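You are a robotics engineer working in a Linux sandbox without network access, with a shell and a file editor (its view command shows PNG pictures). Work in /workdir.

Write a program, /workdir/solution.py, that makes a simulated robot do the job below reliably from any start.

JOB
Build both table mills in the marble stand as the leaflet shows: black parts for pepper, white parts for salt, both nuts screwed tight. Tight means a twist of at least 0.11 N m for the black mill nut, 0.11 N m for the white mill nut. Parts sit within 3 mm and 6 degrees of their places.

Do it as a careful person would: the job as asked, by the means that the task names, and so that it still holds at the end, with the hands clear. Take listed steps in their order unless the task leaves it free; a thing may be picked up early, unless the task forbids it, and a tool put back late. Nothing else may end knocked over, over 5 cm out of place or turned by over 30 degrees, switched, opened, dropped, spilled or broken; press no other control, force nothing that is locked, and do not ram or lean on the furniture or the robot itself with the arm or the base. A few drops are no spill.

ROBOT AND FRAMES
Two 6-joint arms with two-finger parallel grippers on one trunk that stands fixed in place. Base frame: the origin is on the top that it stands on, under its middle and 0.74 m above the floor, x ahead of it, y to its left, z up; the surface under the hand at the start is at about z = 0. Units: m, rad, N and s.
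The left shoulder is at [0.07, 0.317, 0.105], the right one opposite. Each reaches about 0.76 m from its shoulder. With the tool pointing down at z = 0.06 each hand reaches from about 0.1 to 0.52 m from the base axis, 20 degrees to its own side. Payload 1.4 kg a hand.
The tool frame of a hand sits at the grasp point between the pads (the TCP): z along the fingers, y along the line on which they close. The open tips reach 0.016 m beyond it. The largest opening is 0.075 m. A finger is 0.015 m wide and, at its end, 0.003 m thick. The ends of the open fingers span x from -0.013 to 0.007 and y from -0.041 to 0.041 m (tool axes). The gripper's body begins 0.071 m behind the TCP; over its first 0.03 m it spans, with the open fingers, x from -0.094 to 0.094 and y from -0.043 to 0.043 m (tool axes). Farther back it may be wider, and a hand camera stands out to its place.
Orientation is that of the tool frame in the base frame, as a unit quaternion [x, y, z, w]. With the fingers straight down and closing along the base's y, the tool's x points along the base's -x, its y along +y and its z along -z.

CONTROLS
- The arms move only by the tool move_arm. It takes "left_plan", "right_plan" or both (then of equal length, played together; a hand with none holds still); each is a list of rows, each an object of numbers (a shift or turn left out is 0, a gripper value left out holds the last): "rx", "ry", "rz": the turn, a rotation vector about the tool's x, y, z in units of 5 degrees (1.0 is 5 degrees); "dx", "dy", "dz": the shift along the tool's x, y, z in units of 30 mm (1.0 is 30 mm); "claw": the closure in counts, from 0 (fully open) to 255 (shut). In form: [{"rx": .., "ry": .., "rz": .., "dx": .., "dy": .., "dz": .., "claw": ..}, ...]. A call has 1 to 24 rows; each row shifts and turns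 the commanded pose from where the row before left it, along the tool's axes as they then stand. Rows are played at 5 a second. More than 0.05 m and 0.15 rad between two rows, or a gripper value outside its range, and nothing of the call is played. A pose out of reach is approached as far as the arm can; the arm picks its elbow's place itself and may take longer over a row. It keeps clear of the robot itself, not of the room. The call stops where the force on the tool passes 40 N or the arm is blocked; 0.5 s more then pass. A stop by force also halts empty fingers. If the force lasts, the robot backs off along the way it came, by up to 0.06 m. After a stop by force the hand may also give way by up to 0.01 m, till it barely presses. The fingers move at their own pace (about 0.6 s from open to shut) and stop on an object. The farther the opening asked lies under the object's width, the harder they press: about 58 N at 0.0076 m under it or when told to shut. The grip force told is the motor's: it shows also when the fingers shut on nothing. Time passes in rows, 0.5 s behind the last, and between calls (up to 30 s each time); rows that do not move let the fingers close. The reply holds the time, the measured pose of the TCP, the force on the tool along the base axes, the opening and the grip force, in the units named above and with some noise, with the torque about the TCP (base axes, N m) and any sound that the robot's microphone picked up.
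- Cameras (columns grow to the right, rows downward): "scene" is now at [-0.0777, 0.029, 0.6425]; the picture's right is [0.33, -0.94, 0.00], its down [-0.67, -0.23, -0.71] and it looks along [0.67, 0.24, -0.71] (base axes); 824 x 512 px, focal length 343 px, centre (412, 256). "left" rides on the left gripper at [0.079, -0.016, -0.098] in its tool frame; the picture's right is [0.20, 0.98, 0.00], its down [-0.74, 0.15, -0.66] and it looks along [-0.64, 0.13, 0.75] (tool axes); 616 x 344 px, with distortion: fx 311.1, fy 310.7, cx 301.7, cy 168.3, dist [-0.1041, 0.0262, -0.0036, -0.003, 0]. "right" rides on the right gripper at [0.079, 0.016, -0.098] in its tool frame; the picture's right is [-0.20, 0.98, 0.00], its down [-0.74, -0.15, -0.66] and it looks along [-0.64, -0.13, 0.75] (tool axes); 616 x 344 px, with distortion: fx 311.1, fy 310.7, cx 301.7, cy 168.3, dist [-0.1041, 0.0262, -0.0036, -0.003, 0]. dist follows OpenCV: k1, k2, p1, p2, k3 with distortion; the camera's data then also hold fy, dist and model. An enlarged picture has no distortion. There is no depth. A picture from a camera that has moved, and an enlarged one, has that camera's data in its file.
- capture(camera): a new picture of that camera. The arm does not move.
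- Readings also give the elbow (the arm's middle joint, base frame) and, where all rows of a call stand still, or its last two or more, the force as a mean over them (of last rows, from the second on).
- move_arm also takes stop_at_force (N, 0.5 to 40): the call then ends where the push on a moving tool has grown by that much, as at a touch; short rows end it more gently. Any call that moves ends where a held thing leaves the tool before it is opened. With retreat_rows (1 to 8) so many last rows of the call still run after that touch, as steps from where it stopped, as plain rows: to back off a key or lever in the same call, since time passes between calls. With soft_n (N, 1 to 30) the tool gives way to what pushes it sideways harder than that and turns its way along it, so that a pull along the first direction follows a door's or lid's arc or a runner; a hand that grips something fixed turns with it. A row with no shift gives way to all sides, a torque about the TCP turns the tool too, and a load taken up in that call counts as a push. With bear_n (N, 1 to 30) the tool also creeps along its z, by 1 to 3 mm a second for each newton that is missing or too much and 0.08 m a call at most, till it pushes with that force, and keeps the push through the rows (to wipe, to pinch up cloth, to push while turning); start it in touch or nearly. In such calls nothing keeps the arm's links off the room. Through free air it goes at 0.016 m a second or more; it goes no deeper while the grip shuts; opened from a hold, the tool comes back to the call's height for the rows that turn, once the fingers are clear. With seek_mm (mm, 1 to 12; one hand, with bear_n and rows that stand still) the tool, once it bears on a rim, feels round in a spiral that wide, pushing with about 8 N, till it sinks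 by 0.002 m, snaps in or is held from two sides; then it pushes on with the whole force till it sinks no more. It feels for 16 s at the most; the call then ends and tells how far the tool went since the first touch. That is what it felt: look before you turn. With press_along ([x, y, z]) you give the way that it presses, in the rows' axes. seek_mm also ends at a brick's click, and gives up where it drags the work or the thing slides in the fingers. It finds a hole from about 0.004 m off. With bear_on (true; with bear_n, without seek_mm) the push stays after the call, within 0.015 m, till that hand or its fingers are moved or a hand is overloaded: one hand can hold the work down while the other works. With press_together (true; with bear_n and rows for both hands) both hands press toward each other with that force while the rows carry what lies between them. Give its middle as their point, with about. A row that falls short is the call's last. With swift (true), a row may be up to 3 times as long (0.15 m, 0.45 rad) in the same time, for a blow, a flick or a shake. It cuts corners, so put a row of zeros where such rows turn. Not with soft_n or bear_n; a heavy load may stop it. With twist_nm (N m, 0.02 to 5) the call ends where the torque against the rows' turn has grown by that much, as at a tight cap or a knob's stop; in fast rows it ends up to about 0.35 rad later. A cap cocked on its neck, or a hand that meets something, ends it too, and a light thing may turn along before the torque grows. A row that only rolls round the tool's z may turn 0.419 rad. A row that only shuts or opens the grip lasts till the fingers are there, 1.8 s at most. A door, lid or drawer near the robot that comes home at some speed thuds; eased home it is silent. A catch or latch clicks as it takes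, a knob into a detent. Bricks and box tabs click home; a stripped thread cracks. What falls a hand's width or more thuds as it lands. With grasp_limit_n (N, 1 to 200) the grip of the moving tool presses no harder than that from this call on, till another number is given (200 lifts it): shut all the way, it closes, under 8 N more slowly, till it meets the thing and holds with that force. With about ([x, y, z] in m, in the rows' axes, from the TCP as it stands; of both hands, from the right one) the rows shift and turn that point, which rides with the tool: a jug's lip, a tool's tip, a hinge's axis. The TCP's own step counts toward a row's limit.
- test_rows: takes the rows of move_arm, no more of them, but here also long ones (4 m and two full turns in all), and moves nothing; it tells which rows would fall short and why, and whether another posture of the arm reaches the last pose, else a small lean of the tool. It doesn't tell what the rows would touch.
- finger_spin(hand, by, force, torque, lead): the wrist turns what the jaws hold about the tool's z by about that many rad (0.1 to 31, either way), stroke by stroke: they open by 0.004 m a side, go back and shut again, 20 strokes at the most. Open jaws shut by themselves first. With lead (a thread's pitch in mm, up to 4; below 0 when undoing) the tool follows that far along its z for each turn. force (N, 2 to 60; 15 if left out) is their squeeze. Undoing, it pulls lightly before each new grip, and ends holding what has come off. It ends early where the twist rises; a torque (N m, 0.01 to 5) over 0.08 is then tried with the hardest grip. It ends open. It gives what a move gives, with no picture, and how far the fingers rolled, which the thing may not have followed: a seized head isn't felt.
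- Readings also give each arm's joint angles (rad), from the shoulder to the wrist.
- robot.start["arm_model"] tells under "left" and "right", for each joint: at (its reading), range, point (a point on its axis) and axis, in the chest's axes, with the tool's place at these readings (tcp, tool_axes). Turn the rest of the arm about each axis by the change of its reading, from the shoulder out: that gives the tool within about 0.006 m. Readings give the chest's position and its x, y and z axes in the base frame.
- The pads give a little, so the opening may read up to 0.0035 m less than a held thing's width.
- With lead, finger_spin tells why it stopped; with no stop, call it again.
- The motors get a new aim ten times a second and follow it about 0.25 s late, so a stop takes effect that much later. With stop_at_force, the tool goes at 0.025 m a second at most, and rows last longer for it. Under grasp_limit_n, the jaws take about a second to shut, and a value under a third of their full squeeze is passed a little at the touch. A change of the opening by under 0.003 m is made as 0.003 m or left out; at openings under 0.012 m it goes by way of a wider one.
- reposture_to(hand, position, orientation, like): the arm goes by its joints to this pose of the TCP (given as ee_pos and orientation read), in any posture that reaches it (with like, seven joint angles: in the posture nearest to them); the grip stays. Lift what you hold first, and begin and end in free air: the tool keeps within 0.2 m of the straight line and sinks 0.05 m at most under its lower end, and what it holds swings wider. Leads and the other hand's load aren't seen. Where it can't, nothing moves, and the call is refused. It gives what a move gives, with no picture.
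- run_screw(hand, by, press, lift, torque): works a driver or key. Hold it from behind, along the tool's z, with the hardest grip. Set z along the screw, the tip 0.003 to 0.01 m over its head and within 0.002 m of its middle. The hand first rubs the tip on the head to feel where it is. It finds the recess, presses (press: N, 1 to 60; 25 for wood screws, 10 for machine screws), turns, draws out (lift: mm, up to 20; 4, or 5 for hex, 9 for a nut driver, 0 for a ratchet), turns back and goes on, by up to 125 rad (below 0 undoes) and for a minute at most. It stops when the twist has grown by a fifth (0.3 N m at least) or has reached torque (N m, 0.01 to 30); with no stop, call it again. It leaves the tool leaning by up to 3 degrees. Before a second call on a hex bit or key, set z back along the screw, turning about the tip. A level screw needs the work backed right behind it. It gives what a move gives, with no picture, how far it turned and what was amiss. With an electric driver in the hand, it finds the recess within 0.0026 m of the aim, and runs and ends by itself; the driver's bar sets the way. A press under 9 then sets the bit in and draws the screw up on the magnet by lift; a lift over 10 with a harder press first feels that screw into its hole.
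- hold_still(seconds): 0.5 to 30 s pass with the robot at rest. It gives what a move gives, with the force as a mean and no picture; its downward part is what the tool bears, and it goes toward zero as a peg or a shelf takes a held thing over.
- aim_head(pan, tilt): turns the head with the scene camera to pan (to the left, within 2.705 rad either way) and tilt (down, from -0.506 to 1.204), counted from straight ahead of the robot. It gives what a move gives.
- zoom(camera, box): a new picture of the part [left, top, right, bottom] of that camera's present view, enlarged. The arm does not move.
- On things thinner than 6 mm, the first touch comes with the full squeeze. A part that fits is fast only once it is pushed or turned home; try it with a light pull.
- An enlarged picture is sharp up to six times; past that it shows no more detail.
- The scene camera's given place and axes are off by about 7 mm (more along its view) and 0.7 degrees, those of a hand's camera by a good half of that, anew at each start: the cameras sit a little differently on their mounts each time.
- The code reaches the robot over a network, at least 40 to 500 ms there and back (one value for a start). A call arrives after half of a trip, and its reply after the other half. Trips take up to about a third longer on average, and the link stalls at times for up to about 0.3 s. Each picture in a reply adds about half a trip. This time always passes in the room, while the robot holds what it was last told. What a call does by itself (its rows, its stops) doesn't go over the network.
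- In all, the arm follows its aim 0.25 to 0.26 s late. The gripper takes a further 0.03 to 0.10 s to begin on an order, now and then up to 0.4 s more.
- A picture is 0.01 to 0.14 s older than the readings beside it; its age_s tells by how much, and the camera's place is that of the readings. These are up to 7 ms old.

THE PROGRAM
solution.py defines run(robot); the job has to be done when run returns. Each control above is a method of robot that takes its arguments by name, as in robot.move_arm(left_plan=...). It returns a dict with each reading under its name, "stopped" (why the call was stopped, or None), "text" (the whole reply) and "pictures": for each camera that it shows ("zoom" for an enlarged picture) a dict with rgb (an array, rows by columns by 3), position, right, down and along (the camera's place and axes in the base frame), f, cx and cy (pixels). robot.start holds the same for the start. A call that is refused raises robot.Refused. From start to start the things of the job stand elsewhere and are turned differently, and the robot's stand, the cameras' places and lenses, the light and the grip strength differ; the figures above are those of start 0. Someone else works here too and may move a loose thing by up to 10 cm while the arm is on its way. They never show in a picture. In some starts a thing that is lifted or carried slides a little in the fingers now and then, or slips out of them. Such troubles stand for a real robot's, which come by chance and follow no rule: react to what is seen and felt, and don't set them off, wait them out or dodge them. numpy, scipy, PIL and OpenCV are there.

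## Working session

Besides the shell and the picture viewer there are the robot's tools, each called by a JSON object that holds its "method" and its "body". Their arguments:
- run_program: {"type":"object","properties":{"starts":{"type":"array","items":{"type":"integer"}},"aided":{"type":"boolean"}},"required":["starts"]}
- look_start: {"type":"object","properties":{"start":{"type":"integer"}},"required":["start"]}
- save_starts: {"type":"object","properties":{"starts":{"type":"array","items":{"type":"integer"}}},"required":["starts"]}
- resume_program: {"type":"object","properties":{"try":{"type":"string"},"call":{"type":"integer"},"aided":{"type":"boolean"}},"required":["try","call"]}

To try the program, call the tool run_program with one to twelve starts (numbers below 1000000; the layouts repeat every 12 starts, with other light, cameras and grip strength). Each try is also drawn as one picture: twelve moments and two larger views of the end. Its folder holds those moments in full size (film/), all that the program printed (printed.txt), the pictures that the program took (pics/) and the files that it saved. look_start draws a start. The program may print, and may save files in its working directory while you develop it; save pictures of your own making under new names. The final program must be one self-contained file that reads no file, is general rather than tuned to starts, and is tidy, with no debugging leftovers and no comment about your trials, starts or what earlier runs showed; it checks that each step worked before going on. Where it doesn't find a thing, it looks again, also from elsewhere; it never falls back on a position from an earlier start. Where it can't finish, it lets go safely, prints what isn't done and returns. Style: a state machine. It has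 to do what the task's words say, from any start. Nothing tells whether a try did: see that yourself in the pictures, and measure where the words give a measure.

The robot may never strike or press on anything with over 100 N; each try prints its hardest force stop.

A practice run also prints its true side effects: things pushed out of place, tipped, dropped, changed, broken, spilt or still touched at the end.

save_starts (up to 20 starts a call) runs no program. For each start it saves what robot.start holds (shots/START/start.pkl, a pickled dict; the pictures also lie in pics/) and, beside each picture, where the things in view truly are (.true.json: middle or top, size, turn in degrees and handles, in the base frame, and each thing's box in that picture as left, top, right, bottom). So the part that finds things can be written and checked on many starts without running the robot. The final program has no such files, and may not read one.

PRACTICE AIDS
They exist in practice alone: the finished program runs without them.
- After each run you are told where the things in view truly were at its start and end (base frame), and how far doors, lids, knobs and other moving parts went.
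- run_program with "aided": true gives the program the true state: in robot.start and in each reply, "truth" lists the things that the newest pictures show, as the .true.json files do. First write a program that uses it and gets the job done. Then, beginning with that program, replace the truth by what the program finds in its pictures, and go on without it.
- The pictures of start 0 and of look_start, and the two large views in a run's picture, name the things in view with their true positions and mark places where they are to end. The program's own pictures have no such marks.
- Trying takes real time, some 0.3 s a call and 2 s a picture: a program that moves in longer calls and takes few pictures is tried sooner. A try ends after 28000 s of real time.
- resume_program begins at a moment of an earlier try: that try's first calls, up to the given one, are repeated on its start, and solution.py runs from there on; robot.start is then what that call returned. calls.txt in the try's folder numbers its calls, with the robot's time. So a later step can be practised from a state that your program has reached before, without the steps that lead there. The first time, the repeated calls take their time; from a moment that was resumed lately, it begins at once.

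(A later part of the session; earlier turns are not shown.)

```bash
cd /workdir/dev; sed -n 700,1180p final.py
```

```text
        wrist = p - R @ self.TOOL - self.base
        azimuth, out = bearing(wrist), norm(wrist[..., :2])
        ahead = unit(wrist * vec(1, 1, 0))
        x, z = R[..., 0], R[..., 2]
        tilt = np.arctan2(np.sum(z * ahead, axis=-1), z[..., 2]) % (2 * np.pi)
        yaw = np.arcsin(np.clip(np.sum(z * np.cross(UP, ahead), axis=-1), -1, 1))
        pin = UP * np.sin(tilt)[..., None] - ahead * np.cos(tilt)[..., None]
        roll = np.arctan2(-np.sum(x * np.cross(z, pin), axis=-1), -np.sum(x * pin, axis=-1))
        u, v = out - 0.02 - self.WRIST * np.sin(tilt), wrist[..., 2] - 0.105 - self.WRIST * np.cos(tilt)
        cosine = (u * u + v * v - self.UPPER ** 2 - self.FORE ** 2) / (2 * self.UPPER * self.FORE)
        bend = np.arccos(np.clip(cosine, -1, 1))
        shoulder = np.arctan2(u, v) - np.arctan2(self.FORE * np.sin(bend), self.UPPER + self.FORE * np.cos(bend))
        elbow = bend + self.FORE_BEND
        q = np.stack([azimuth, shoulder, elbow, tilt - shoulder - elbow, yaw, roll], axis=-1)
        return q, np.minimum(np.minimum(q - self.LOW, self.HIGH - q).min(axis=-1), 4 * (out - 0.05))

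    def hand_balls(self, opening):
        """Balls (x, y, z, radius) in the tool's frame that fill the hand; the first 16 are the fingers' ends."""
        finger = [(0, 2, 12, 5), (2, 4, 1, 7), (-12, 3, 0, 8), (0, 7, -15, 10), (-18, 6, -15, 10), (-33, 4, -17, 8),
                  (-4, 13, -35, 15), (-28, 11, -35, 14), (-52, 8, -38, 12), (-4, 15, -55, 17), (-30, 14, -55, 17),
                  (-56, 10, -55, 16), (-81, 6, -57, 14)]
        balls = [(x, side * (opening / MM / 2 + y), z, r) for x, y, z, r in finger for side in (-1, 1)]
        balls += [(x, y, -72, 18) for x in (-80, -55, -30, -4) for y in (-30, 0, 30)]
        balls += [(-44, 0, z, 31) for z in (-100, -130, -160)]
        balls += [(28, 0, -90, 15), (55, -8 * self.side, -95, 15), (86, -18 * self.side, -106, 22)]
        return np.array(balls) * MM

    def balls(self, q, carried):
        """Centres and radii of balls that fill the arm: those `carried` in the tool's frame, then the links'."""
        p, R, (shoulder, elbow, knuckle, wrist), pin = self.links(q)
        links = [(wrist + 0.04 * pin, 0.037), (wrist + 0.072 * pin, 0.037), (knuckle, 0.048), (elbow, 0.055)]
        links += [(elbow + (knuckle - elbow) * t, 0.048) for t in (0.25, 0.5, 0.75)]
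        links += [(shoulder + (elbow - shoulder) * t, 0.042) for t in (0.75, 0.5, 0.25)] + [(shoulder, 0.055)]
        centres = np.concatenate([p[..., None, :] + carried[:, :3] @ np.swapaxes(R, -1, -2),
                                  np.stack([centre for centre, _ in links], axis=-2)], axis=-2)
        return centres, np.r_[carried[:, 3], [radius for _, radius in links]]


class Link:
    """The calls to the robot, and its latest readings."""

    def __init__(self, robot):
        self.robot, self.readings = robot, dict(robot.start)

    def call(self, control, **arguments):
        try:
            reply = getattr(self.robot, control)(**arguments)
        except self.robot.Refused as refusal:
            raise Trouble(f"{control} was refused: {refusal}") from None
        self.readings.update(reply)
        return reply


class Camera:
    """Takes enlarged pictures of chosen spots. `error` is where, by its given place, it sees the base frame."""

    def __init__(self, link, name):
        self.link, self.name, self.error = link, name, ORIGIN
        self.whole = View(link.call("capture", camera=name)["pictures"][name])

    def nominal(self, points):
        """Where these points would have to be for the first picture to show them as the next one will."""
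        return self.error.point(points)

    def mounting_error(self):
        return np.zeros(3)

    def enlarge(self, pixel, times):
        half = self.whole.size / (2 * np.clip(times, 1.0, 6.0))
        middle = np.clip(pixel, half, self.whole.size - half)
        box = [float(v) for v in (*(middle - half), *(middle + half))]
        view = View(self.link.call("zoom", camera=self.name, box=box)["pictures"]["zoom"])
        view.eye, view.axes = self.error.local(view.eye + self.mounting_error()), view.axes @ self.error.R
        return view

    def look(self, points, border):
        """A picture that holds these points and `border` (m) around them."""
        points = self.nominal(np.atleast_2d(points))
        pixels = self.whole.project(points)
        pad = border * self.whole.f / max(self.whole.depth(points).min(), 0.03)
        low, high = pixels.min(axis=0) - pad, pixels.max(axis=0) + pad
        return self.enlarge((low + high) / 2, (self.whole.size / (high - low)).min())


class HeadCamera(Camera):
    """Looks down on the whole table; the plates under the arms show how far off its given place is."""

    def __init__(self, link):
        link.call("aim_head", pan=0.15, tilt=1.0)
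        super().__init__(link, "scene")
        view = self.look(PLATES.corners, 0.03)
        fit = Fit(view, PLATES, ORIGIN, 0.015, vec(0.03, 0.012, 0.025), pivot=view.eye[2]).run(6)
        if fit.score > 0.5:
            self.error = fit.pose


class HandCamera(Camera):
    """Its pictures are placed by the arm's readings and by `shift`, its measured offset on the mount."""

    def __init__(self, arm):
        super().__init__(arm.link, arm.name)
        self.arm, self.first_pose, self.shift, self.trust = arm, arm.pose, np.zeros(3), 0.6
        self.place = arm.pose.local(self.whole.eye)
        self.sight = unit(self.whole.axes[2] - 0.2 * self.whole.axes[1]) @ arm.pose.R

    def nominal(self, points):
        return self.first_pose.point(self.arm.pose.local(super().nominal(points)) - self.shift)

    def mounting_error(self):
        return self.arm.pose.R @ self.shift

    def frames(self, local):
        """Whether points, given in the tool's frame, show in the picture beyond the fingers."""
        pixels = self.whole.project(self.first_pose.point(local))
        return self.whole.holds(pixels, 30) & (pixels[..., 1] < 0.6 * self.whole.size[1])

    def with_bearings(self, landmarks, screens):
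        """A copy, good while the arm stands, whose error is measured by known (shape, pose) pairs if they show."""
        view = self.enlarge(self.whole.size / 2, 1.0)
        middle = Pose(view.on_plane(view.size * (0.5, 0.35)))
        fit = rough_fit(view, Group([(shape, middle.inverse() * pose) for shape, pose in landmarks]), middle, screens)
        camera = copy.copy(self)
        camera.error = fit.pose * middle.inverse() if fit.score > 0.55 else ORIGIN
        return camera

    def true_up(self):
        """Measures the camera's offset by where it sees its own fingertips; the clearest measurement holds."""
        pose = self.arm.pose
        view = self.look(pose.point(vec(0, 0, -0.005)), 0.045)
        fit = Fit(view, fingertips(self.arm.opening), pose, 0.005, 0.005).run(2)
        if fit.score > self.trust:
            self.trust, self.shift = fit.score, self.shift - pose.local(fit.pose.p)


class Arm:
    """Moves one arm through poses that are given as the readings give them."""

    STEP, TURN = 0.035, 0.13

    def __init__(self, link, name, side):
        self.link, self.name, self.chain = link, name, Chain(side)
        self.camera = HandCamera(self)
        self.load = None        # the Thing in the fingers
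        self.grip = self.first_grip = None      # its pose in the tool's frame: now, and as it was taken

    def reading(self, what):
        return np.array(self.link.readings[f"{self.name}_{what}"], float)

    @property
    def pose(self):
        return Pose(self.reading("ee_pos"), Rotation.from_quat(self.reading("orientation")).as_matrix())

    @property
    def opening(self):
        return float(self.reading("gripper_width"))

    @property
    def posture(self):
        return self.chain.solve(self.pose.p, self.pose.R)[0]

    def body(self, shrink=1.0):
        """The arm as it stands, as a (shape, pose) pair."""
        centres, radii = self.chain.balls(self.posture, self.chain.hand_balls(self.opening))
        return Balls(centres, radii * shrink), ORIGIN

    def fingers(self):
        """The fingers as they stand, as (shape, pose) pairs."""
        pose = self.pose
        return [(block, pose * Pose((0, side * self.opening / 2, 0))) for side in (-1, 1) for block in FINGERS[side]]

    def screens(self, camera):
        """The arm as far as it may hide things from this camera."""
        if camera is not self.camera:
            return [self.body(0.85)]
        centres, radii = self.chain.balls(self.posture, np.zeros((0, 4)))
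        return self.fingers() + [(PALM, self.pose), (Balls(centres, 0.85 * radii), ORIGIN)]

    @staticmethod
    def rows(poses):
        rows = []
        for a, b in zip(poses, poses[1:]):
            step = np.r_[a.local(b.p) / 0.03, rotvec_of(a.R.T @ b.R) / np.radians(5)]
            rows.append(dict(zip(("dx", "dy", "dz", "rx", "ry", "rz"), map(float, step))))
        return rows

    @staticmethod
    def claw_row(opening):
        return {"claw": float(np.clip(255 * (1 - opening / WIDEST), 0, 255))}

    def play(self, rows, **options):
        """Plays rows. Tells whether a stop that was asked for ended them; any other stop is a Trouble."""
        options = {name: value for name, value in options.items() if value is not None}
        for first in range(0, len(rows), 24):
            stopped = self.link.call("move_arm", **{f"{self.name}_plan": rows[first:first + 24]}, **options)["stopped"]
            if stopped and "asked" not in stopped:
                raise Trouble(f"the {self.name} arm {stopped.split(';')[0]}")
            if stopped:
                return True
        return False

    def reaches(self, poses):
        """Whether the robot, which keeps clear of its body by its own rules, would go through these poses."""
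        first = self.chain.solve(poses[0].p, poses[0].R)[0]
        lead = [Pose(*self.chain.links(q)[:2]) for q in np.linspace(self.posture, first, 6, endpoint=False)]
        reply = self.link.call("test_rows", **{f"{self.name}_plan": self.rows(lead + poses)})
        short = re.search(r"short: row ([\d, ]+)", reply["text"])
        return not short or max(map(int, re.findall(r"\d+", short.group(1)))) < len(lead)

    def line(self, start, goal, step, turn):
        swing = rotvec_of(goal.R @ start.R.T)
        count = int(max(norm(goal.p - start.p) / step, norm(swing) / turn)) + 1
        return [Pose(start.p + (goal.p - start.p) * t, rot(swing * t) @ start.R) for t in np.linspace(0, 1, count + 1)]

    def slide(self, goal, step=0.015, **options):
        """Moves in a straight line; tells whether a touch stopped it."""
        return self.play(self.rows(self.line(self.pose, goal, step, 0.1)), **options)

    def settle(self, goal, tolerance=1.0 * MM):
        """Moves in a straight line, and again for what the soft joints left over."""
        for _ in range(3):
            self.slide(goal)
            if norm(self.pose.p - goal.p) < tolerance:
                break
        if norm(self.pose.p - goal.p) > 0.008:
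            raise Trouble(f"the {self.name} arm fell short of its goal")

    def sweep(self, postures):
        """Moves evenly from posture to posture, slowly at the ends."""
        poses = [Pose(*self.chain.links(postures[0])[:2])]
        for a, b in zip(postures, postures[1:]):
            p, R = self.chain.links(np.linspace(a, b, 200))[:2]
            turns = Rotation.from_matrix(R[1:] @ np.swapaxes(R[:-1], 1, 2)).magnitude()
            effort = np.r_[0, np.cumsum(np.maximum(norm(np.diff(p, axis=0)) / self.STEP, turns / self.TURN))]
            marks = np.linspace(0, effort[-1], int(effort[-1]) + 2)
            marks = np.sort(np.r_[marks[1:], 0.3 * marks[1], marks[-1] - 0.3 * marks[1]])
            for t in np.interp(marks, effort, np.linspace(0, 1, 200)):
                poses.append(Pose(*self.chain.links(a + (b - a) * t)[:2]))
        self.play(self.rows(poses))

    def open(self, opening):
        if abs(opening - self.opening) > 0.003:
            self.play([self.claw_row(opening)])

    @staticmethod
    def centred(grip, shape):
        """A part's pose in the tool's frame, drawn to the middle between the fingers."""
        endwise = abs(grip.axis[1]) > 0.7
        held = grip.on_axis(shape.height / 2 if endwise else np.clip(grip.local(TIPS)[2], 0, shape.height))
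        squared = grip.axis * ((0, 1, 0) if endwise else (1, 0, 1))
        return grip.turned(turn_onto(grip.axis, squared), held).shifted(vec(0, -held[1], 0))

    def take(self, thing, pose, force):
        """Shuts the fingers on a part that was seen at this pose."""
        grip = self.centred(self.pose.inverse() * pose, thing.shape)
        self.play([self.claw_row(0.0)], grasp_limit_n=force)
        self.load, self.grip, self.first_grip = thing, grip, grip
        if not self.holding():
            self.let_go()
            raise Trouble(f"the {self.name} hand got no hold of the {thing}")

    def review_grip(self, screens=()):
        """Fits the held part, which may have slid or turned between the fingers but cannot have moved through them."""
        shape, across, screens = self.load.shape, self.pose.R[:, 1], self.fingers() + list(screens)

        def fitted(view, grip, slide, turn):
            guess = self.pose * self.centred(grip, shape)
            spread, tilt = lopsided(across, 0.0008, slide), lopsided(across, turn, 0.015)
            return Fit(view, shape, guess, spread, tilt, screens).run()

        corners = (self.pose * self.grip).point(shape.corners)
        fit = fitted(self.camera.look(corners, 0.008), self.grip, 0.0012, 0.025)
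        others = [fitted(fit.view, self.first_grip, 0.004, 0.12)] if fit.score < 0.7 else []
        if max(one.score for one in [fit] + others) < 0.5:
            view = self.camera.look(corners, 0.008 + shape.height / 2)
            others += [fitted(view, self.first_grip.turned(vec(0, turn, 0), TIPS), 0.005, 0.12)
                       for turn in (-0.75, -0.5, -0.25, 0.25, 0.5, 0.75)]
        moved = [one for one in others if one.score > 0.55 and one.evidence > fit.evidence + 0.1]
        fit = max(moved, key=lambda one: one.evidence, default=fit)
        if fit.score < 0.42:
            return None
        self.grip = self.pose.inverse() * fit.pose
        return fit

    def holding(self):
        shape, grip = self.load.shape, self.first_grip
        width = shape.height if abs(grip.axis[1]) > 0.7 else shape.width_at(grip.local(TIPS)[2])
        return max(width - 0.0085, 0.0015) < self.opening < width + 0.003

    def check_load(self):
        if self.load and not self.holding():
            raise Trouble(f"the {self.name} hand has lost its hold of the {self.load}")

    def let_go(self):
        self.open(self.load.opening)
        self.load = None

# ---------------------------------------------------------------------------------- the world

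COLOURS = ("black", "white")
STEPS = ("jar", "spring", "ring", "cone", "crown", "nut")       # the leaflet's order
STEEL = ("spring", "crown")                                     # these fit either mill


class Thing:
    """A part of a mill; its pose has its origin in the middle of the part's underside."""

    def __init__(self, kind, colour, pose, score=1.0):
        self.kind, self.colour, self.pose, self.score = kind, "steel" if kind in STEEL else colour, pose, score
        self.shape, self.tries = SHAPES[kind], 0
        self.rough = False      # whether it was only seen from afar by a hand's camera that had no bearings
        self.shunned = []       # the tool's axes in the grasps that were tried on it
        self.sightings = {}     # by arm: its pose in that arm's readings
        self.opening = min(2 * self.shape.radius + 0.02, WIDEST)

    def __str__(self):
        return f"{self.colour} {self.kind}"

    @property
    def label(self):
        return self.kind, self.colour

    @property
    def middle(self):
        return self.pose.on_axis(self.shape.height / 2)

    def middle_for(self, arm):
        """Its middle in this arm's readings, as far as that is known."""
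        return self.sightings.get(arm, self.pose).on_axis(self.shape.height / 2)

    @property
    def upright(self):
        return self.pose.axis[2] > 0.7

    @property
    def lying(self):
        return abs(self.pose.axis[2]) <= 0.7

    @property
    def rest_height(self):
        """How high its middle is over what it rests on."""
        return self.shape.radius if self.lying else self.shape.height / 2

    def rest_at(self, middle):
        """Squares its pose to standing or lying, with its middle here."""
        axis = unit(self.pose.axis * (vec(1, 1, 0) if self.lying else UP))
        axis = axis * (-1 if self.shape.reversible and axis[2] < 0 else 1)
        self.pose = Pose.along(middle - axis * self.shape.height / 2, axis)

    def hidden(self, screens, eye):
        others = [(shape, pose) for shape, pose in screens if pose is not self.pose]
        return any_hides(others, self.pose.point(self.shape.corners[::4]), eye).mean() > 0.3

    def among(self, things):
        return any(self.kind == other.kind and norm(self.middle - other.middle) < 0.02 + self.shape.radius
                   for other in things)


class Mill:
    """One mill as far as it is built."""

    def __init__(self, colour):
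        self.colour, self.well = colour, None
        self.checked, self.tight = True, False  # whether its last part was seen to sit right; whether its nut is tight
        self.parts, self.shapes = [], []        # with each part, the shape of all up to it

    def __str__(self):
        return "pepper mill" if self.colour == "black" else "salt mill"

    @property
    def shape(self):
        return self.shapes[-1]

    def add(self, kind):
        self.shapes.append(self.shape.topped(SHAPES[kind], SEATS[kind]) if self.parts else SHAPES[kind])
        self.parts.append(kind)
        self.checked = False

    def remove(self):
        del self.parts[-1], self.shapes[-1]
        self.checked = True

    def needs(self):
        """The (kind, colour) of the parts that are still to come, in their order."""
        return [(kind, "steel" if kind in STEEL else self.colour) for kind in STEPS[len(self.parts):]]


class World:
    """What is known of the table, as (shape, pose) pairs and Things."""

    FEET = [(Block.slab(72, 200, 12), Pose((0.06, y, 0))) for y in (-0.3, 0.3)] + [(drum(54, 30), Pose((0.01, 0, 0)))]
    TURRETS = [(drum(42, 140), Pose((0.065, y, 0))) for y in (-0.3, 0.3)]
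    MAST = (drum(38, 700), ORIGIN)
    # The robot keeps its hands out of these, which lie over its arms' plates.
    KEEP_OUT = [(Balls(np.linspace(-0.072, 0.072, 9)[:, None] * vec(0, 1, 0), np.full(9, 0.039)),
                 Pose((0.06, y, 0.041)))
                for y in (-0.3, 0.3)]

    def __init__(self):
        self.room, self.clutter, self.loose = [], [], []
        self.stand = self.board = None
        self.mills = [Mill(colour) for colour in COLOURS]

    def fixtures(self, without=()):
        solids = self.FEET + self.room + [(STAND, self.stand)] * bool(self.stand and STAND not in without)
        return solids + [(mill.shape, Pose(mill.well)) for mill in self.mills if mill.parts and mill not in without]

    def furniture(self):
        """What stands fixed and may hide things."""
        return self.TURRETS + self.fixtures()

    def pegs(self):
        return [(PEG, self.board * Pose(peg)) for peg in PEGS] if self.board else []

    def solids(self, without=()):
        """What a hand has to keep clear of."""
        solids = self.fixtures(without) + self.clutter + self.pegs() + self.KEEP_OUT + [self.MAST]
        solids += [(BOARD, self.board)] * bool(self.board and BOARD not in without)
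        return solids + [(thing.shape, thing.pose) for thing in self.loose if thing not in without]

    def landmarks(self):
        """The solids whose edges are known."""
        solids = self.furniture() + [(PLATES, ORIGIN)] + [(BOARD, self.board)] * bool(self.board)
        solids = [(shape, pose) for shape, pose in solids if (shape.lines if isinstance(shape, Block) else shape.rims)]
        return solids[::-1] + [(thing.shape, thing.pose) for thing in self.loose if not thing.rough]

    def replace(self, old, new):
        """Notes a part that a hand has seen or put down, as resting squarely on what is under it."""
        new.rest_at(at_height(new.middle, self.floor(new.middle) + new.rest_height))
        new.tries, new.shunned, new.sightings = (old.tries, old.shunned, {}) if old else (0, [], {})
        self.loose = [thing for thing in self.loose if thing is not old] + [new]

    def floor(self, point):
        """The height of what a part would stand on here."""
        slabs = [(shape, pose) for shape, pose in ((STAND, self.stand), (BOARD, self.board)) if pose]
        return max((shape.height for shape, pose in slabs if shape.gap(pose, at_height(point, 0.004)) < 0), default=0.0)

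    @staticmethod
    def within_reach(points):
        x, y = points[..., 0], points[..., 1]
        return (np.hypot(x - 0.06, np.abs(y) - 0.3) < 0.68) & (x > -0.03) & (np.hypot(x, y) > 0.085)

    def wanted(self):
        """The (kind, colour) of each part that is not built in yet."""
        return [part for mill in self.mills for part in mill.needs()]


def less(wanted, things):
    """What remains of a list of (kind, colour) when these things are taken from it."""
    rest = list(wanted)
    for thing in things:
        if thing.label in rest:
            rest.remove(thing.label)
    return rest


def clearance(solids, centres, radii, most=0.04):
    """The least gap between any of the balls and any solid, up to `most`; balls lie along the last axis."""
    points = centres.reshape(-1, 3)
    radii = np.broadcast_to(radii, centres.shape[:-1]).ravel()
    gaps = np.full(len(points), most)
    for shape, pose in solids:
        corners = pose.point(shape.corners)
        low, high = corners.min(axis=0) - most, corners.max(axis=0) + most
        near = np.arange(len(points))
        for k in (2, 1, 0):
            near = near[(points[near, k] + radii[near] > low[k]) & (points[near, k] - radii[near] < high[k])]
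        if len(near):
            gaps[near] = np.minimum(gaps[near], shape.gap(pose, points[near]) - radii[near])
    return gaps.reshape(centres.shape[:-1]).min(axis=-1)

# ---------------------------------------------------------------------------------- the survey

class TopView(View):
    """A camera's whole view, laid flat on the table in cells of 1 mm, and what in it is not wood."""

    FAR, LEFT, ROWS, COLUMNS = 0.85, 0.85, 950, 1560

    def __init__(self, camera, tiles):
        size = camera.whole.size
        views = (camera.enlarge((vec(i, j) + 0.5) * size / tiles, tiles) for i in range(tiles) for j in range(tiles))
        first = next(views)
```

```bash
cd /workdir/dev; sed -n 1180,1640p final.py
```

```text
        first = next(views)
        eye = first.eye
        super().__init__(dict(rgb=np.zeros((self.ROWS, self.COLUMNS, 3), np.float32), position=eye, f=eye[2] / MM,
                              right=(0, -1, 0), down=(-1, 0, 0), along=-UP,
                              cx=(self.LEFT - eye[1]) / MM, cy=(self.FAR - eye[0]) / MM))
        self.x, self.y = self.FAR - (np.arange(self.ROWS) + 0.5) * MM, self.LEFT - (np.arange(self.COLUMNS) + 0.5) * MM
        self.seen = np.zeros((self.ROWS, self.COLUMNS), bool)
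        for view in itertools.chain([first], views):
            self.lay_in(view)
        self.tell_from_wood()

    def lay_in(self, view):
        lens = np.array([[view.f, 0, view.centre[0]], [0, view.f, view.centre[1]], [0, 0, 1]])
        to_pixels = lens @ view.axes @ np.c_[(0, -MM, 0), (-MM, 0, 0), vec(self.x[0], self.y[0], 0) - view.eye]
        flat, inside = (cv2.warpPerspective(image, to_pixels, (self.COLUMNS, self.ROWS), borderMode=border,
                                            flags=cv2.INTER_LINEAR | cv2.WARP_INVERSE_MAP)
                        for image, border in ((view.rgb, cv2.BORDER_REPLICATE),
                                              (np.ones(view.rgb.shape[:2], np.float32), cv2.BORDER_CONSTANT)))
        along = view.axes[2]
        inside = (inside > 0) & (self.x[:, None] * along[0] > view.eye @ along - self.y * along[1])
        self.rgb[inside] = flat[inside]
        self.seen |= inside

    def tell_from_wood(self):
        smooth = cv2.GaussianBlur(self.rgb, (0, 0), 0.9) + 1.0
        few = smooth[::4, ::4][self.seen[::4, ::4] & (self.x[::4, None] < 0.6) & (np.abs(self.y[::4]) < 0.6)]
        warmth = few[:, 0] / few[:, 2]
        warm = few[(warmth > np.percentile(warmth, 55)) & (norm(few) > np.median(norm(few)))]
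        self.wood = unit(np.median(unit(warm), axis=0)).astype(np.float32)
        light = smooth @ self.wood
        tint = norm(smooth - light[..., None] * self.wood) / np.maximum(light, 0.3 * np.median(norm(warm)))
        woody = ((tint < 0.04) & self.seen & (light > 0.3 * np.median(norm(warm))))[::4, ::4].astype(np.float32) + 1e-4
        around = cv2.GaussianBlur(light[::4, ::4] * woody, (0, 0), 6) / cv2.GaussianBlur(woody, (0, 0), 6)
        self.light = light / cv2.resize(around, light.shape[::-1])
        self.green = smooth[..., 1] / smooth[..., 0] / (self.wood[1] / self.wood[0])
        self.red = self.seen & (self.green < 0.6) & (self.light > 0.3)
        self.foreign = self.seen * np.maximum(np.clip((tint - 0.035) / 0.07, 0, 1),
                                              np.clip((0.58 - self.light) / 0.2, 0, 1))

    def speckle(self):
        """How speckled each cell is, as peppercorns and salt are: 0 for wood, about 1 to 3 for those."""
        gx, gy = self.slopes(1.0)
        self.forget()
        xx, yy, xy = (cv2.GaussianBlur(np.einsum("ijk,ijk->ij", a, b), (0, 0), 3)
                      for a, b in ((gx, gx), (gy, gy), (gx, gy)))
        least = np.maximum((xx + yy) / 2 - np.hypot((xx - yy) / 2, xy), 1e-6)
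        return np.log(np.maximum(least / np.median(least[self.seen & (self.foreign < 0.1)]), 1)) / 2

    def tones(self):
        return np.log(cv2.GaussianBlur(self.rgb, (0, 0), 1.2) + 8)

    def shade(self, points):
        return self.sample(self.rgb, self.project(points)).mean() + 1.0

    def shadow(self, solids, grow=0):
        """The cells that these solids cover."""
        mask = np.zeros(self.seen.shape, np.uint8)
        for shape, pose in solids:
            for corners in pose.point(shape.hulls) - self.eye + 0.005 * UP:
                low, high = corners[corners[:, 2] < 0][:, None], corners[corners[:, 2] >= 0]
                cut = low + (high - low) * low[..., 2:] / (low[..., 2:] - high[:, 2:])
                outline = self.project(np.vstack([low[:, 0], cut.reshape(-1, 3)]) + self.eye - 0.005 * UP)
                if len(outline):
                    cv2.fillConvexPoly(mask, cv2.convexHull(np.round(outline).astype(np.int32)), 1)
        return cv2.dilate(mask, disc(grow)) > 0

    def blobs(self, image, sigma):
        """How much each cell is the middle of a bright round spot of about this size."""
        shrink = max(1, int(sigma / 3))
        small = cv2.GaussianBlur(image.astype(np.float32), (0, 0), sigma)[::shrink, ::shrink]
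        xx, yy, xy = (cv2.Sobel(small, cv2.CV_32F, *order) / 4 for order in ((2, 0), (0, 2), (1, 1)))
        roundness = -(xx + yy) / 2 - np.hypot((xx - yy) / 2, xy)
        spread = np.float32([[1 / shrink, 0, 0], [0, 1 / shrink, 0]])
        roundness = cv2.warpAffine(roundness, spread, image.shape[::-1], flags=cv2.INTER_LINEAR | cv2.WARP_INVERSE_MAP)
        return roundness * (sigma / shrink) ** 2

    def patches(self, mask, least):
        """The outlines, as points on the table, of the mask's patches of at least this many cells."""
        outlines = cv2.findContours(mask.astype(np.uint8), cv2.RETR_EXTERNAL, cv2.CHAIN_APPROX_NONE)[0]
        return [self.on_plane(outline[:, 0].astype(float)) for outline in outlines if cv2.contourArea(outline) >= least]


def disc(radius):
    return cv2.getStructuringElement(cv2.MORPH_ELLIPSE, (2 * radius + 1,) * 2)


def opened(mask, kernel):
    return cv2.morphologyEx(mask.astype(np.uint8), cv2.MORPH_OPEN, kernel) > 0


def prism(outline, height, lines=()):
    return Block([(x / MM, y / MM, z) for x, y, *_ in outline for z in (0, height / MM)], lines), ORIGIN


def find_room(top):
    """The wall on the left, the wall ahead and the leaflets that lean before it."""
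    x = np.arange(0.15, 0.6, 0.004)
    ys, slopes = np.arange(0.38, 0.84, MM), np.linspace(-0.04, 0.04, 9)
    lines = np.stack(np.broadcast_arrays(x, ys[:, None, None] + slopes[:, None] * (x - 0.35), 0.0), axis=-1)
    light = np.log(cv2.GaussianBlur(top.rgb.sum(axis=2), (0, 0), 1.5) + 10)
    inner, outer = (top.project(lines + (0, side * 0.004, 0)) for side in (-1, 1))
    seen = top.sample(np.float32(top.seen), outer)
    step = np.median((top.sample(light, inner) - top.sample(light, outer)) * seen, axis=-1)
    foot = lines[np.unravel_index(np.argmax(step), step.shape)]
    left, feet = (foot[:, 1].min(), [(foot[[0, -1]] / MM, 0.5)]) if step.max() > 0.1 else (top.LEFT, [])
    between = (top.y < left - 0.05) & (top.y > -0.4)
    walled = (top.foreign[:, between] > 0.4).mean(axis=1) > 0.9
    ahead = top.x[walled & (top.x > 0.4)].min(initial=top.FAR)
    room = [prism([(x, y) for x in (-0.4, 1.2) for y in (left, 1.4)], 1.0, feet),
            prism([(x, y) for x in (ahead - 0.02, 1.4) for y in (-1.4, 1.4)], 1.0)]
    paper = (top.foreign > 0.4) & (top.x[:, None] < ahead) & (top.x[:, None] > 0.3) & (top.y < left)
    paper = opened(cv2.morphologyEx(paper.astype(np.uint8), cv2.MORPH_CLOSE, disc(2)), np.ones((140, 75), np.uint8))
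    for outline in top.patches(paper, 0):
        if outline[:, 0].max() > ahead - 0.01:
            room.append(leaflet_on(outline))
    return room


def leaflet_on(outline):
    """A leaning leaflet whose foot is the longest straight stretch on the near side of this outline."""
    near = outline[outline[:, 0] < outline[:, 0].max() - 0.1]
    feet = [(np.round((near[:, 0] - slope * near[:, 1]) / 0.004), slope) for slope in np.linspace(-0.15, 0.15, 31)]
    rank, slope = max(feet, key=lambda foot: np.unique(foot[0], return_counts=True)[1].max())
    values, counts = np.unique(rank, return_counts=True)
    foot = values[np.argmax(counts)] * 0.004
    ys = near[np.abs(near[:, 0] - slope * near[:, 1] - foot) < 0.012, 1]
    ends = (ys.min() - (0.3 if ys.min() < -0.5 else 0.0), ys.max())
    corners = [(foot + slope * y + back, y, z) for y in ends
               for back, z in ((0, 0), (0.15, 0.265), (0.2, 0.265), (0.2, 0))]
    return Block(np.array(corners) / MM, [(np.array(corners[::4]) / MM, 0.5)]), ORIGIN


def find_stand(top, world, arms):
    """Finds the marble stand, and which of its wells has the white label."""
    in_view = top.seen & ~top.shadow(world.FEET + world.TURRETS + world.room + arms)
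    marble = opened((top.green > 1.2) & (top.light > 0.35) & in_view, disc(4))
    guesses = [world.stand] if world.stand else []
    for outline in top.patches(cv2.morphologyEx(marble.astype(np.uint8), cv2.MORPH_CLOSE, disc(8)), 5000):
        middle, sides, angle = cv2.minAreaRect(np.float32(outline[:, :2]))
        middle = at_height(top.on_plane(top.project(at_height(middle, 0)), 0.8 * STAND.height), 0)
        guesses += [Pose(middle, rot(UP * np.radians(angle + 90 * (sides[0] < sides[1]) + turn))) for turn in (0, 180)]
    letters, bare = (np.stack(grid(np.linspace(-0.024, 0.024, 48), ys, [0.0]), axis=1)
                     for ys in (np.linspace(-0.005, 0.005, 10), np.linspace(0.010, 0.013, 3)))
    built = [mill for mill in world.mills if mill.parts]
    found = []
    for guess in guesses:
        mills = [(mill.shape, Pose(guess.point(world.stand.local(mill.well)))) for mill in built]
        fit = Fit(top, STAND, guess, vec(0.008, 0.008, 0.0003), vec(0.002, 0.002, 0.06), mills + arms).run()
        ink = [np.log(top.shade(fit.pose.point(label + letters)) / top.shade(fit.pose.point(label + bare)))
               for label in LABELS]
        if guess.R[:, 0] @ world.stand.R[:, 0] > 0 if built else min(ink) < -0.05 and max(ink) > 0.1:
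            found.append((fit.score, fit.pose, ink))
    top.forget()
    score, pose, ink = max(found, key=lambda entry: entry[0], default=(0.0, None, None))
    if score < 0.5:
        raise Trouble("the marble stand and its labels are not in sight")
    wells = [world.stand.local(mill.well) for mill in world.mills] if built else [WELLS[i] for i in np.argsort(ink)]
    world.stand = Pose(at_height(pose.p, 0), rot(UP * bearing(pose.R[:, 0])))
    for mill, well in zip(world.mills, wells):
        mill.well = world.stand.point(well)


def find_board(top, camera, hidden):
    """The pose of the wooden parts board, known by its row of pegs; None if there is none."""
    spots = np.clip(top.blobs(np.clip(1 - top.light, 0, 0.5), 2.5), 0, 0.08) * ~hidden
    spots = cv2.dilate(spots, disc(2))[::2, ::2]
    rows = []
    for angle in np.arange(0, np.pi, 0.035):
        shifts = [top.project(level(angle) * peg[0] + UP * 0.014) - top.project(UP * 0.014) for peg in PEGS]
        total = sum(np.roll(spots, np.round(-shift[::-1] / 2).astype(int), axis=(0, 1)) for shift in shifts)
        rows.append((total.max(), angle, np.unravel_index(total.argmax(), total.shape)))
    for _, angle, (row, column) in sorted(rows, reverse=True)[:3]:
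        guess = Pose(at_height(top.on_plane(vec(column, row) * 2, 0.014), 0), rot(UP * angle))
        view = camera.look(guess.point(BOARD.corners), 0.02)
        fit = Fit(view, BOARD, guess, vec(0.004, 0.004, 0.001), vec(0.003, 0.003, 0.04)).run()
        if fit.score > 0.5:
            return fit.pose
    return None


def colour_of(fit, likely=()):
    """A black face in glare is nearly as pale as a white one in shade; then the one `likely` colour holds."""
    paleness = fit.paleness()
    return likely[0] if len(likely) == 1 and 0.85 < paleness < 1.4 else COLOURS[int(paleness > 1.1)]


def stances(kind, lying):
    """The axes that a part may have on the table, each with the height of its middle; for fallen jars see Filling."""
    shape = SHAPES[kind]
    if lying:
        angles = [] if kind == "jar" else np.arange(0, np.pi * (2 - shape.reversible), np.pi / 6)
        return [(level(angle), shape.radius) for angle in angles]
    return [(axis, shape.height / 2) for axis in ([UP] if shape.reversible or kind == "jar" else [UP, -UP])]


class Spot:
    """A round patch in a top view that may be a part."""

    KINDS = {19: ("jar", "crown"), 9: ("ring", "cone", "nut"), 4: ("spring",)}      # by the patch's size in cells

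    def __init__(self, top, cell, size, floor, promise):
        self.top, self.cell, self.size, self.floor, self.promise = top, cell, size, floor, promise
        self.index, self.offers = (int(cell[1]), int(cell[0])), []

    @property
    def best(self):
        return max(self.offers, key=lambda thing: thing.score)

    def guesses(self, kind, lying):
        shape = SHAPES[kind]
        marks = {"jar": (0.092, 0.045), "crown": (0.05, 0.025)}.get(kind, (0.6 * shape.height,))
        for (axis, height), mark in itertools.product(stances(kind, lying), marks):
            point = self.top.on_plane(self.cell, self.floor + height + axis[2] * (mark - shape.height / 2))
            yield Pose.along(point - axis * mark, axis)

    def try_out(self, survey, kinds, lying):
        """Fits these kinds of part here."""
        camera, screens, slack = survey.camera, survey.screens, survey.slack
        reach = {4: 0.025, 9: 0.04, 19: 0.1}[self.size]
        guesses = [(kind, guess) for kind in self.KINDS[self.size] if kind in kinds
                   for guess in self.guesses(kind, lying)]
        view = guesses and camera.look(self.top.on_plane(self.cell, self.floor + 0.5 * reach), reach)
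        for kind, guess in guesses:
            spread = lopsided(guess.p - view.eye, 0.001 + 0.2 * slack, 0.002 + 0.0006 * self.size)
            fit = Fit(view, SHAPES[kind], guess, spread, vec(0.05, 0.05, 0.2) if lying else slack, screens)
            self.offers.append(survey.vetted(self.judge(kind, fit.run(1 if lying else 2), survey.colours(kind))))

    def judge(self, kind, fit, colours):
        """Weighs a fit by its edges and by whether the part's body differs from the wood."""
        back = [fit.pose.on_axis(t * fit.shape.height) + UP * fit.shape.radius / 2 for t in np.linspace(0.1, 0.9, 9)]
        mirrors = kind in STEEL and fit.pose.axis[2] < 0.7      # a steel face that is not turned up looks like the wood
        fill = self.top.sample(self.top.foreign, self.top.project(back if mirrors else fit.skin())).mean()
        fill /= 0.25 if kind in STEEL else 0.55
        thing = Thing(kind, colour_of(fit, colours), fit.pose, fit.score * min(1.0, fill) * min(1.0, fit.share / 0.6))
        self.set_down(thing)
        thing.score -= 0.0 if thing.upright else 0.05
        return thing

    def set_down(self, thing):
        """Moves a part along the line of sight till it rests squarely on the floor."""
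        thing.rest_at(self.top.on_plane(self.top.project(thing.middle), self.floor + thing.rest_height))


class Filling(Spot):
    """A speckled patch in a top view that may be the filling of a jar."""

    SHIFTS = np.stack(grid(*[np.arange(-36.0, 37.0, 3.0)] * 2), axis=1)

    def __init__(self, top, cell, floor, speckle):
        super().__init__(top, cell, 19, floor, 1.6)
        self.speckle = np.minimum(speckle / np.median(top.sample(speckle, cell + self.SHIFTS / 4)), 1)

    def laid(self, angle, pitch):
        """How well the filling of a jar with this axis covers the patch, at best, and that jar's pose."""
        top, axis = self.top, level(angle) * np.cos(pitch) + UP * np.sin(pitch)
        centre = top.on_plane(self.cell, self.floor + 0.028 + 0.04 * abs(pitch))
        side = unit(np.cross(axis, top.eye - centre))
        arc = [0.023 * (np.cross(side, axis) * np.cos(t) + side * np.sin(t)) for t in (-0.8, 0, 0.8)]
        lengths = np.linspace(-0.034, 0.034, 6)
        inside = [axis * z + point for z in lengths for point in arc]
        outside = [axis * z + side * way for z in lengths for way in (-0.034, 0.034)]
        outside += [point - axis * 0.055 for point in arc] * 2
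        inside, outside = (top.sample(self.speckle, top.project(centre + points) + self.SHIFTS[:, None])
                           for points in (inside, outside))
        match = inside.mean(axis=1) - 0.6 * outside.mean(axis=1)
        centre = top.on_plane(self.cell + self.SHIFTS[match.argmax()], centre[2])
        return match.max(), Pose.along(centre - axis * 0.045, axis)

    def try_out(self, survey, kinds, lying):
        """Fits a jar that stands, lies level or is propped up at either end."""
        view = survey.camera.look(self.top.on_plane(self.cell, self.floor + 0.045), 0.12)
        guesses = [(0.6, Pose(self.top.on_plane(self.cell, self.floor + z) - UP * z), 0.013)
                   for z in (0.04, 0.065, 0.09)]
        for pitch in (0.0, 0.3, -0.3):
            laid = sorted((self.laid(angle, pitch) for angle in np.arange(0, 2 * np.pi, np.pi / 36)),
                          key=lambda pair: -pair[0])
            guesses += [(match - 0.3 * abs(pitch), guess, 0.005) for match, guess in laid[:16]]
        for match, guess, doubt in guesses:
            spread = lopsided(guess.p - view.eye, 0.003 + 0.2 * survey.slack, doubt)
            tilt = 0.08 if guess.axis[2] < 0.7 else survey.slack
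            fit = Fit(view, SHAPES["jar"], guess, spread, tilt, survey.screens).run(1)
            score = (fit.score + 0.5 * (match - 0.6)) * min(1.0, fit.share / 0.5)
            thing = Thing("jar", colour_of(fit, survey.colours("jar")), fit.pose, score)
            if thing.upright:
                self.set_down(thing)
            self.offers.append(survey.vetted(thing))


class Survey:
    """Finds the loose parts in a camera's top view. `slack` (rad) tells how truly that camera is placed."""

    SURE, LIKELY = 0.72, 0.57

    def __init__(self, camera, top, world, screens, slack, credible):
        self.camera, self.top, self.world, self.slack, self.credible = camera, top, world, slack, credible
        self.screens = world.furniture() + screens
        self.hidden = top.shadow(self.screens) | ~top.seen
        self.other_job = ((ndimage.distance_transform_edt(~opened(top.red, disc(4))) < 10)
                          | (ndimage.distance_transform_edt(~opened(top.red, disc(25))) < 110)) & top.red.any()
        self.things, self.known = [], []

    def colours(self, kind):
        """The colours in which this kind of part has yet to be found."""
        return [colour for other, colour in less(self.world.wanted(), self.things + self.known) if other == kind]

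    def vetted(self, thing):
        thing.score *= not thing.among(self.things + self.known) and self.credible(thing)
        return thing

    def free(self):
        known = [(thing.shape, thing.pose) for thing in self.things] + self.world.pegs()
        return ~(self.hidden | self.top.shadow(known, 2))

    def covers(self, points):
        """Whether a small part at each of these points would have shown in full."""
        unseen = cv2.dilate(np.uint8(~self.free()), disc(18))
        return self.top.sample(np.float32(unseen), self.top.project(points)) < 0.5

    def shows(self, thing):
        """Whether something unexplained lies about where this part was."""
        odd = cv2.dilate(cv2.GaussianBlur(np.float32(self.top.foreign * self.free()), (0, 0), 3), disc(15))
        return self.top.sample(odd, self.top.project(thing.middle[None]))[0] > 0.35

    def spots(self, size):
        """The round patches of this size that have wood around them and that nothing explains yet."""
        top, free = self.top, self.free()
        odd = top.foreign * free
        crowd = np.float32(top.foreign > 0.3) * (0.5 + 0.5 * np.float32(free))
        roundness = top.blobs(odd, size)
        peaks = roundness == cv2.dilate(roundness, np.ones((3 * size,) * 2))
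        peaks &= roundness > (0.05 if size < 9 else 0.11)
        around, spots = np.array(circle(0, 0, 0, 1))[:, :2], []
        for row, column in zip(*np.nonzero(peaks & free & ~self.other_job)):
            cell = vec(column, row)
            filled = np.mean([top.sample(odd, cell + around * size * reach) for reach in (0.4, 0.8, 1.2)])
            alone = 1 - np.mean(top.sample(crowd, cell + around * (2.3 * size + 6)))
            if filled > 0.5 and alone > (0.7 if size < 9 else 0.4) and self.world.within_reach(top.on_plane(cell)):
                spots.append(Spot(top, cell, size, self.world.floor(top.on_plane(cell, 0.015)), alone + filled))
        return sorted(spots, key=lambda spot: -spot.promise)[:16]

    def fillings(self):
        """The broad speckled patches that nothing explains yet."""
        speckle = self.top.speckle()
        broad = cv2.GaussianBlur(cv2.erode(speckle * (self.free() & ~self.other_job), disc(9)), (0, 0), 8)
        rows, columns = np.nonzero((broad == cv2.dilate(broad, np.ones((81, 81)))) & (broad > 0.4))
        cells = np.c_[columns, rows][np.argsort(-broad[rows, columns])].astype(float)
        return [Filling(self.top, cell, self.world.floor(self.top.on_plane(cell, 0.04)), speckle)
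                for cell in cells[self.world.within_reach(self.top.on_plane(cells))][:4]]

    def run(self, wanted, least=LIKELY):
        """Looks for the `wanted` parts: standing ones first, from large to small, then lying ones."""
        doubtful = []
        for size, kinds in Spot.KINDS.items():
            for spot in self.spots(size):
                if any(kind in kinds for kind, _ in less(wanted, self.things)) and self.free()[spot.index]:
                    spot.try_out(self, kinds, False)
                    if spot.best.score > self.SURE:
                        self.things.append(spot.best)
                    else:
                        doubtful.append(spot)
        lacking = [kind for kind, _ in less(wanted, self.things)]
        doubtful += self.fillings() if "jar" in lacking else []
        doubtful = [spot for spot in doubtful if self.free()[spot.index]]
        for spot in doubtful:
            spot.try_out(self, lacking, True)
        offers = [(spot, thing) for spot in doubtful for thing in spot.offers
                  if thing.score > max(least, spot.best.score - 0.08)]
        for spot, thing in sorted(offers, key=lambda offer: -offer[1].score - 0.3 * offer[0].promise):
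            needed = thing.label in less(wanted, self.things) and not thing.among(self.things)
            if needed and norm(thing.middle - self.world.stand.p) < 0.7 and self.free()[spot.index]:
                self.things.append(thing)
        return self.things

    def run_on_changes(self, wanted, earlier):
        """Looks again at what differs from `earlier` tones; this shows parts on the stand and against other things."""
        again = copy.copy(self)
        again.top = copy.copy(self.top)
        change = np.clip((norm(self.top.tones() - earlier) - 0.25) / 0.35, 0, 1)
        again.top.foreign = self.top.foreign * change
        tall = [solid for solid in self.screens if solid[0].corners[:, 2].max() > 0.03 and solid not in self.world.room]
        again.hidden = self.top.shadow(tall) | (cv2.GaussianBlur(change, (0, 0), 4) < 0.15)
        again.run(wanted, 0.42)

    def clutter(self, known):
        """Blocks that enclose whatever else is on the table; what is broad may also be tall."""
        explained = self.top.shadow(self.screens + [(thing.shape, thing.pose) for thing in known], 12)
        rest = opened((self.top.foreign > 0.5) & self.free() & ~explained, disc(5))
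        broad = opened(rest, disc(36))
        return [prism(outline[::3], height) for mask, height in ((rest, 0.035), (broad, 0.21))
                for outline in self.top.patches(mask, 150) if self.world.within_reach(outline).any()]

# ---------------------------------------------------------------------------------- planning

PARK = vec(0.0, -0.5, 1.1, 0.97, 0.0, 0.0)      # out of the head camera's sight of the table
TURNS = np.arange(-np.pi, np.pi, np.pi / 18)


def filling(shape):
    """Small balls (x, y, z, radius) just under a part's skin."""
    return np.array([(*point, 3) for r, low, high in shape.drums
                     for z in np.linspace(low + 3, high - 3, int((high - low) / 25) + 2)
                     for point in circle(0, 0, z, r - 3)[:40:5 if r > 7 else 40]]) * MM


class Planner:
    """Judges an arm's postures against solids, and finds ways among them."""

    MARGIN = 0.012

    def __init__(self, arm, solids, opening, chance):
        self.arm, self.chain, self.solids, self.chance = arm, arm.chain, solids, chance
        self.carried = self.chain.hand_balls(opening)
        self.carried[:, 3] += np.minimum(0.06 * norm(self.carried[:, :3] - TIPS), 0.01)
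        if arm.load:
            load = filling(arm.load.shape)
            self.carried = np.vstack([self.carried, np.c_[arm.grip.point(load[:, :3]), load[:, 3]]])

    def room(self, q):
        """For each posture, the least gap to a solid or to the arm itself, and the lowest point's height."""
        centres, radii = self.chain.balls(q, self.carried)
        hand, shoulder = slice(len(self.carried) + 2), centres[..., -1:, :]
        off, upper_arm = centres[..., hand, :] - shoulder, unit(centres[..., -2:-1, :] - shoulder)
        along = np.clip(np.sum(off * upper_arm, axis=-1), 0, Chain.UPPER)
        own = np.minimum(norm(off) - 0.045, norm(off - along[..., None] * upper_arm) - 0.03) - radii[hand]
        gaps = np.minimum(clearance(self.solids, centres[..., :-2, :], radii[:-2]), own.min(axis=-1))
        return gaps, (centres[..., 2] - radii).min(axis=-1)

    def judge(self, p, R, floor=0.0):
        """Takes rows of tool poses. Gives their postures and, by row, the least slack and room."""
        q, slack = self.chain.solve(p, np.broadcast_to(R, p.shape + (3,)))
        slack = slack.min(axis=1)
        room = np.full(len(p), -1.0)
        if (slack > 0.04).any():
            gaps, lowest = self.room(q[slack > 0.04])
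            room[slack > 0.04] = np.where(lowest.min(axis=1) > floor - 0.004, gaps.min(axis=1), -1.0)
        return q, slack, room

    @staticmethod
    def discomfort(slack, room):
        tight = np.maximum(vec(0.03, 0.012, 0.002) - room[:, None], 0) @ vec(12, 70, 300)
        return tight + 3 * np.maximum(0.25 - slack, 0)

    def hiding(self, postures, points, eye):
        """For each posture, the share of these points that the arm hides from the eye."""
        centres, radii = self.chain.balls(postures, self.carried)
        return np.array([Balls.cover(row, radii, points, eye).mean() for row in centres])

    def near(self, q):
        """Postures above and behind this one."""
        p, R = self.chain.links(q)[:2]
        shifts = np.array([way * length for way in (UP, -R[:, 2]) for length in (0.03, 0.07, 0.12)])
        moved, slack = self.chain.solve(p + shifts, np.broadcast_to(R, (len(shifts), 3, 3)))
        raised = [q + vec(0, -back, fold, 0, 0, 0) for back in (0.2, 0.45, 0.8) for fold in (0.0, 0.6 * back)]
        return list(moved[slack > 0]) + raised + [vec(q[0], -0.3, 1.3, 1.2, 0, 0)]

    def passable(self, a, b, ends, margin):
        """Whether the even move from a to b keeps the margin; near the `ends` of the way, less will do."""
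        count = int(max(norm(self.chain.links(a)[0] - self.chain.links(b)[0]) / 0.01, np.abs(b - a).max() / 0.03)) + 2
        q = np.linspace(a, b, count)
        p, out = self.chain.links(q)[0], self.chain.outreach(q)
        needed = np.min([gap - 0.002 + 0.25 * norm(p - place) for place, gap in ends], axis=0)
```

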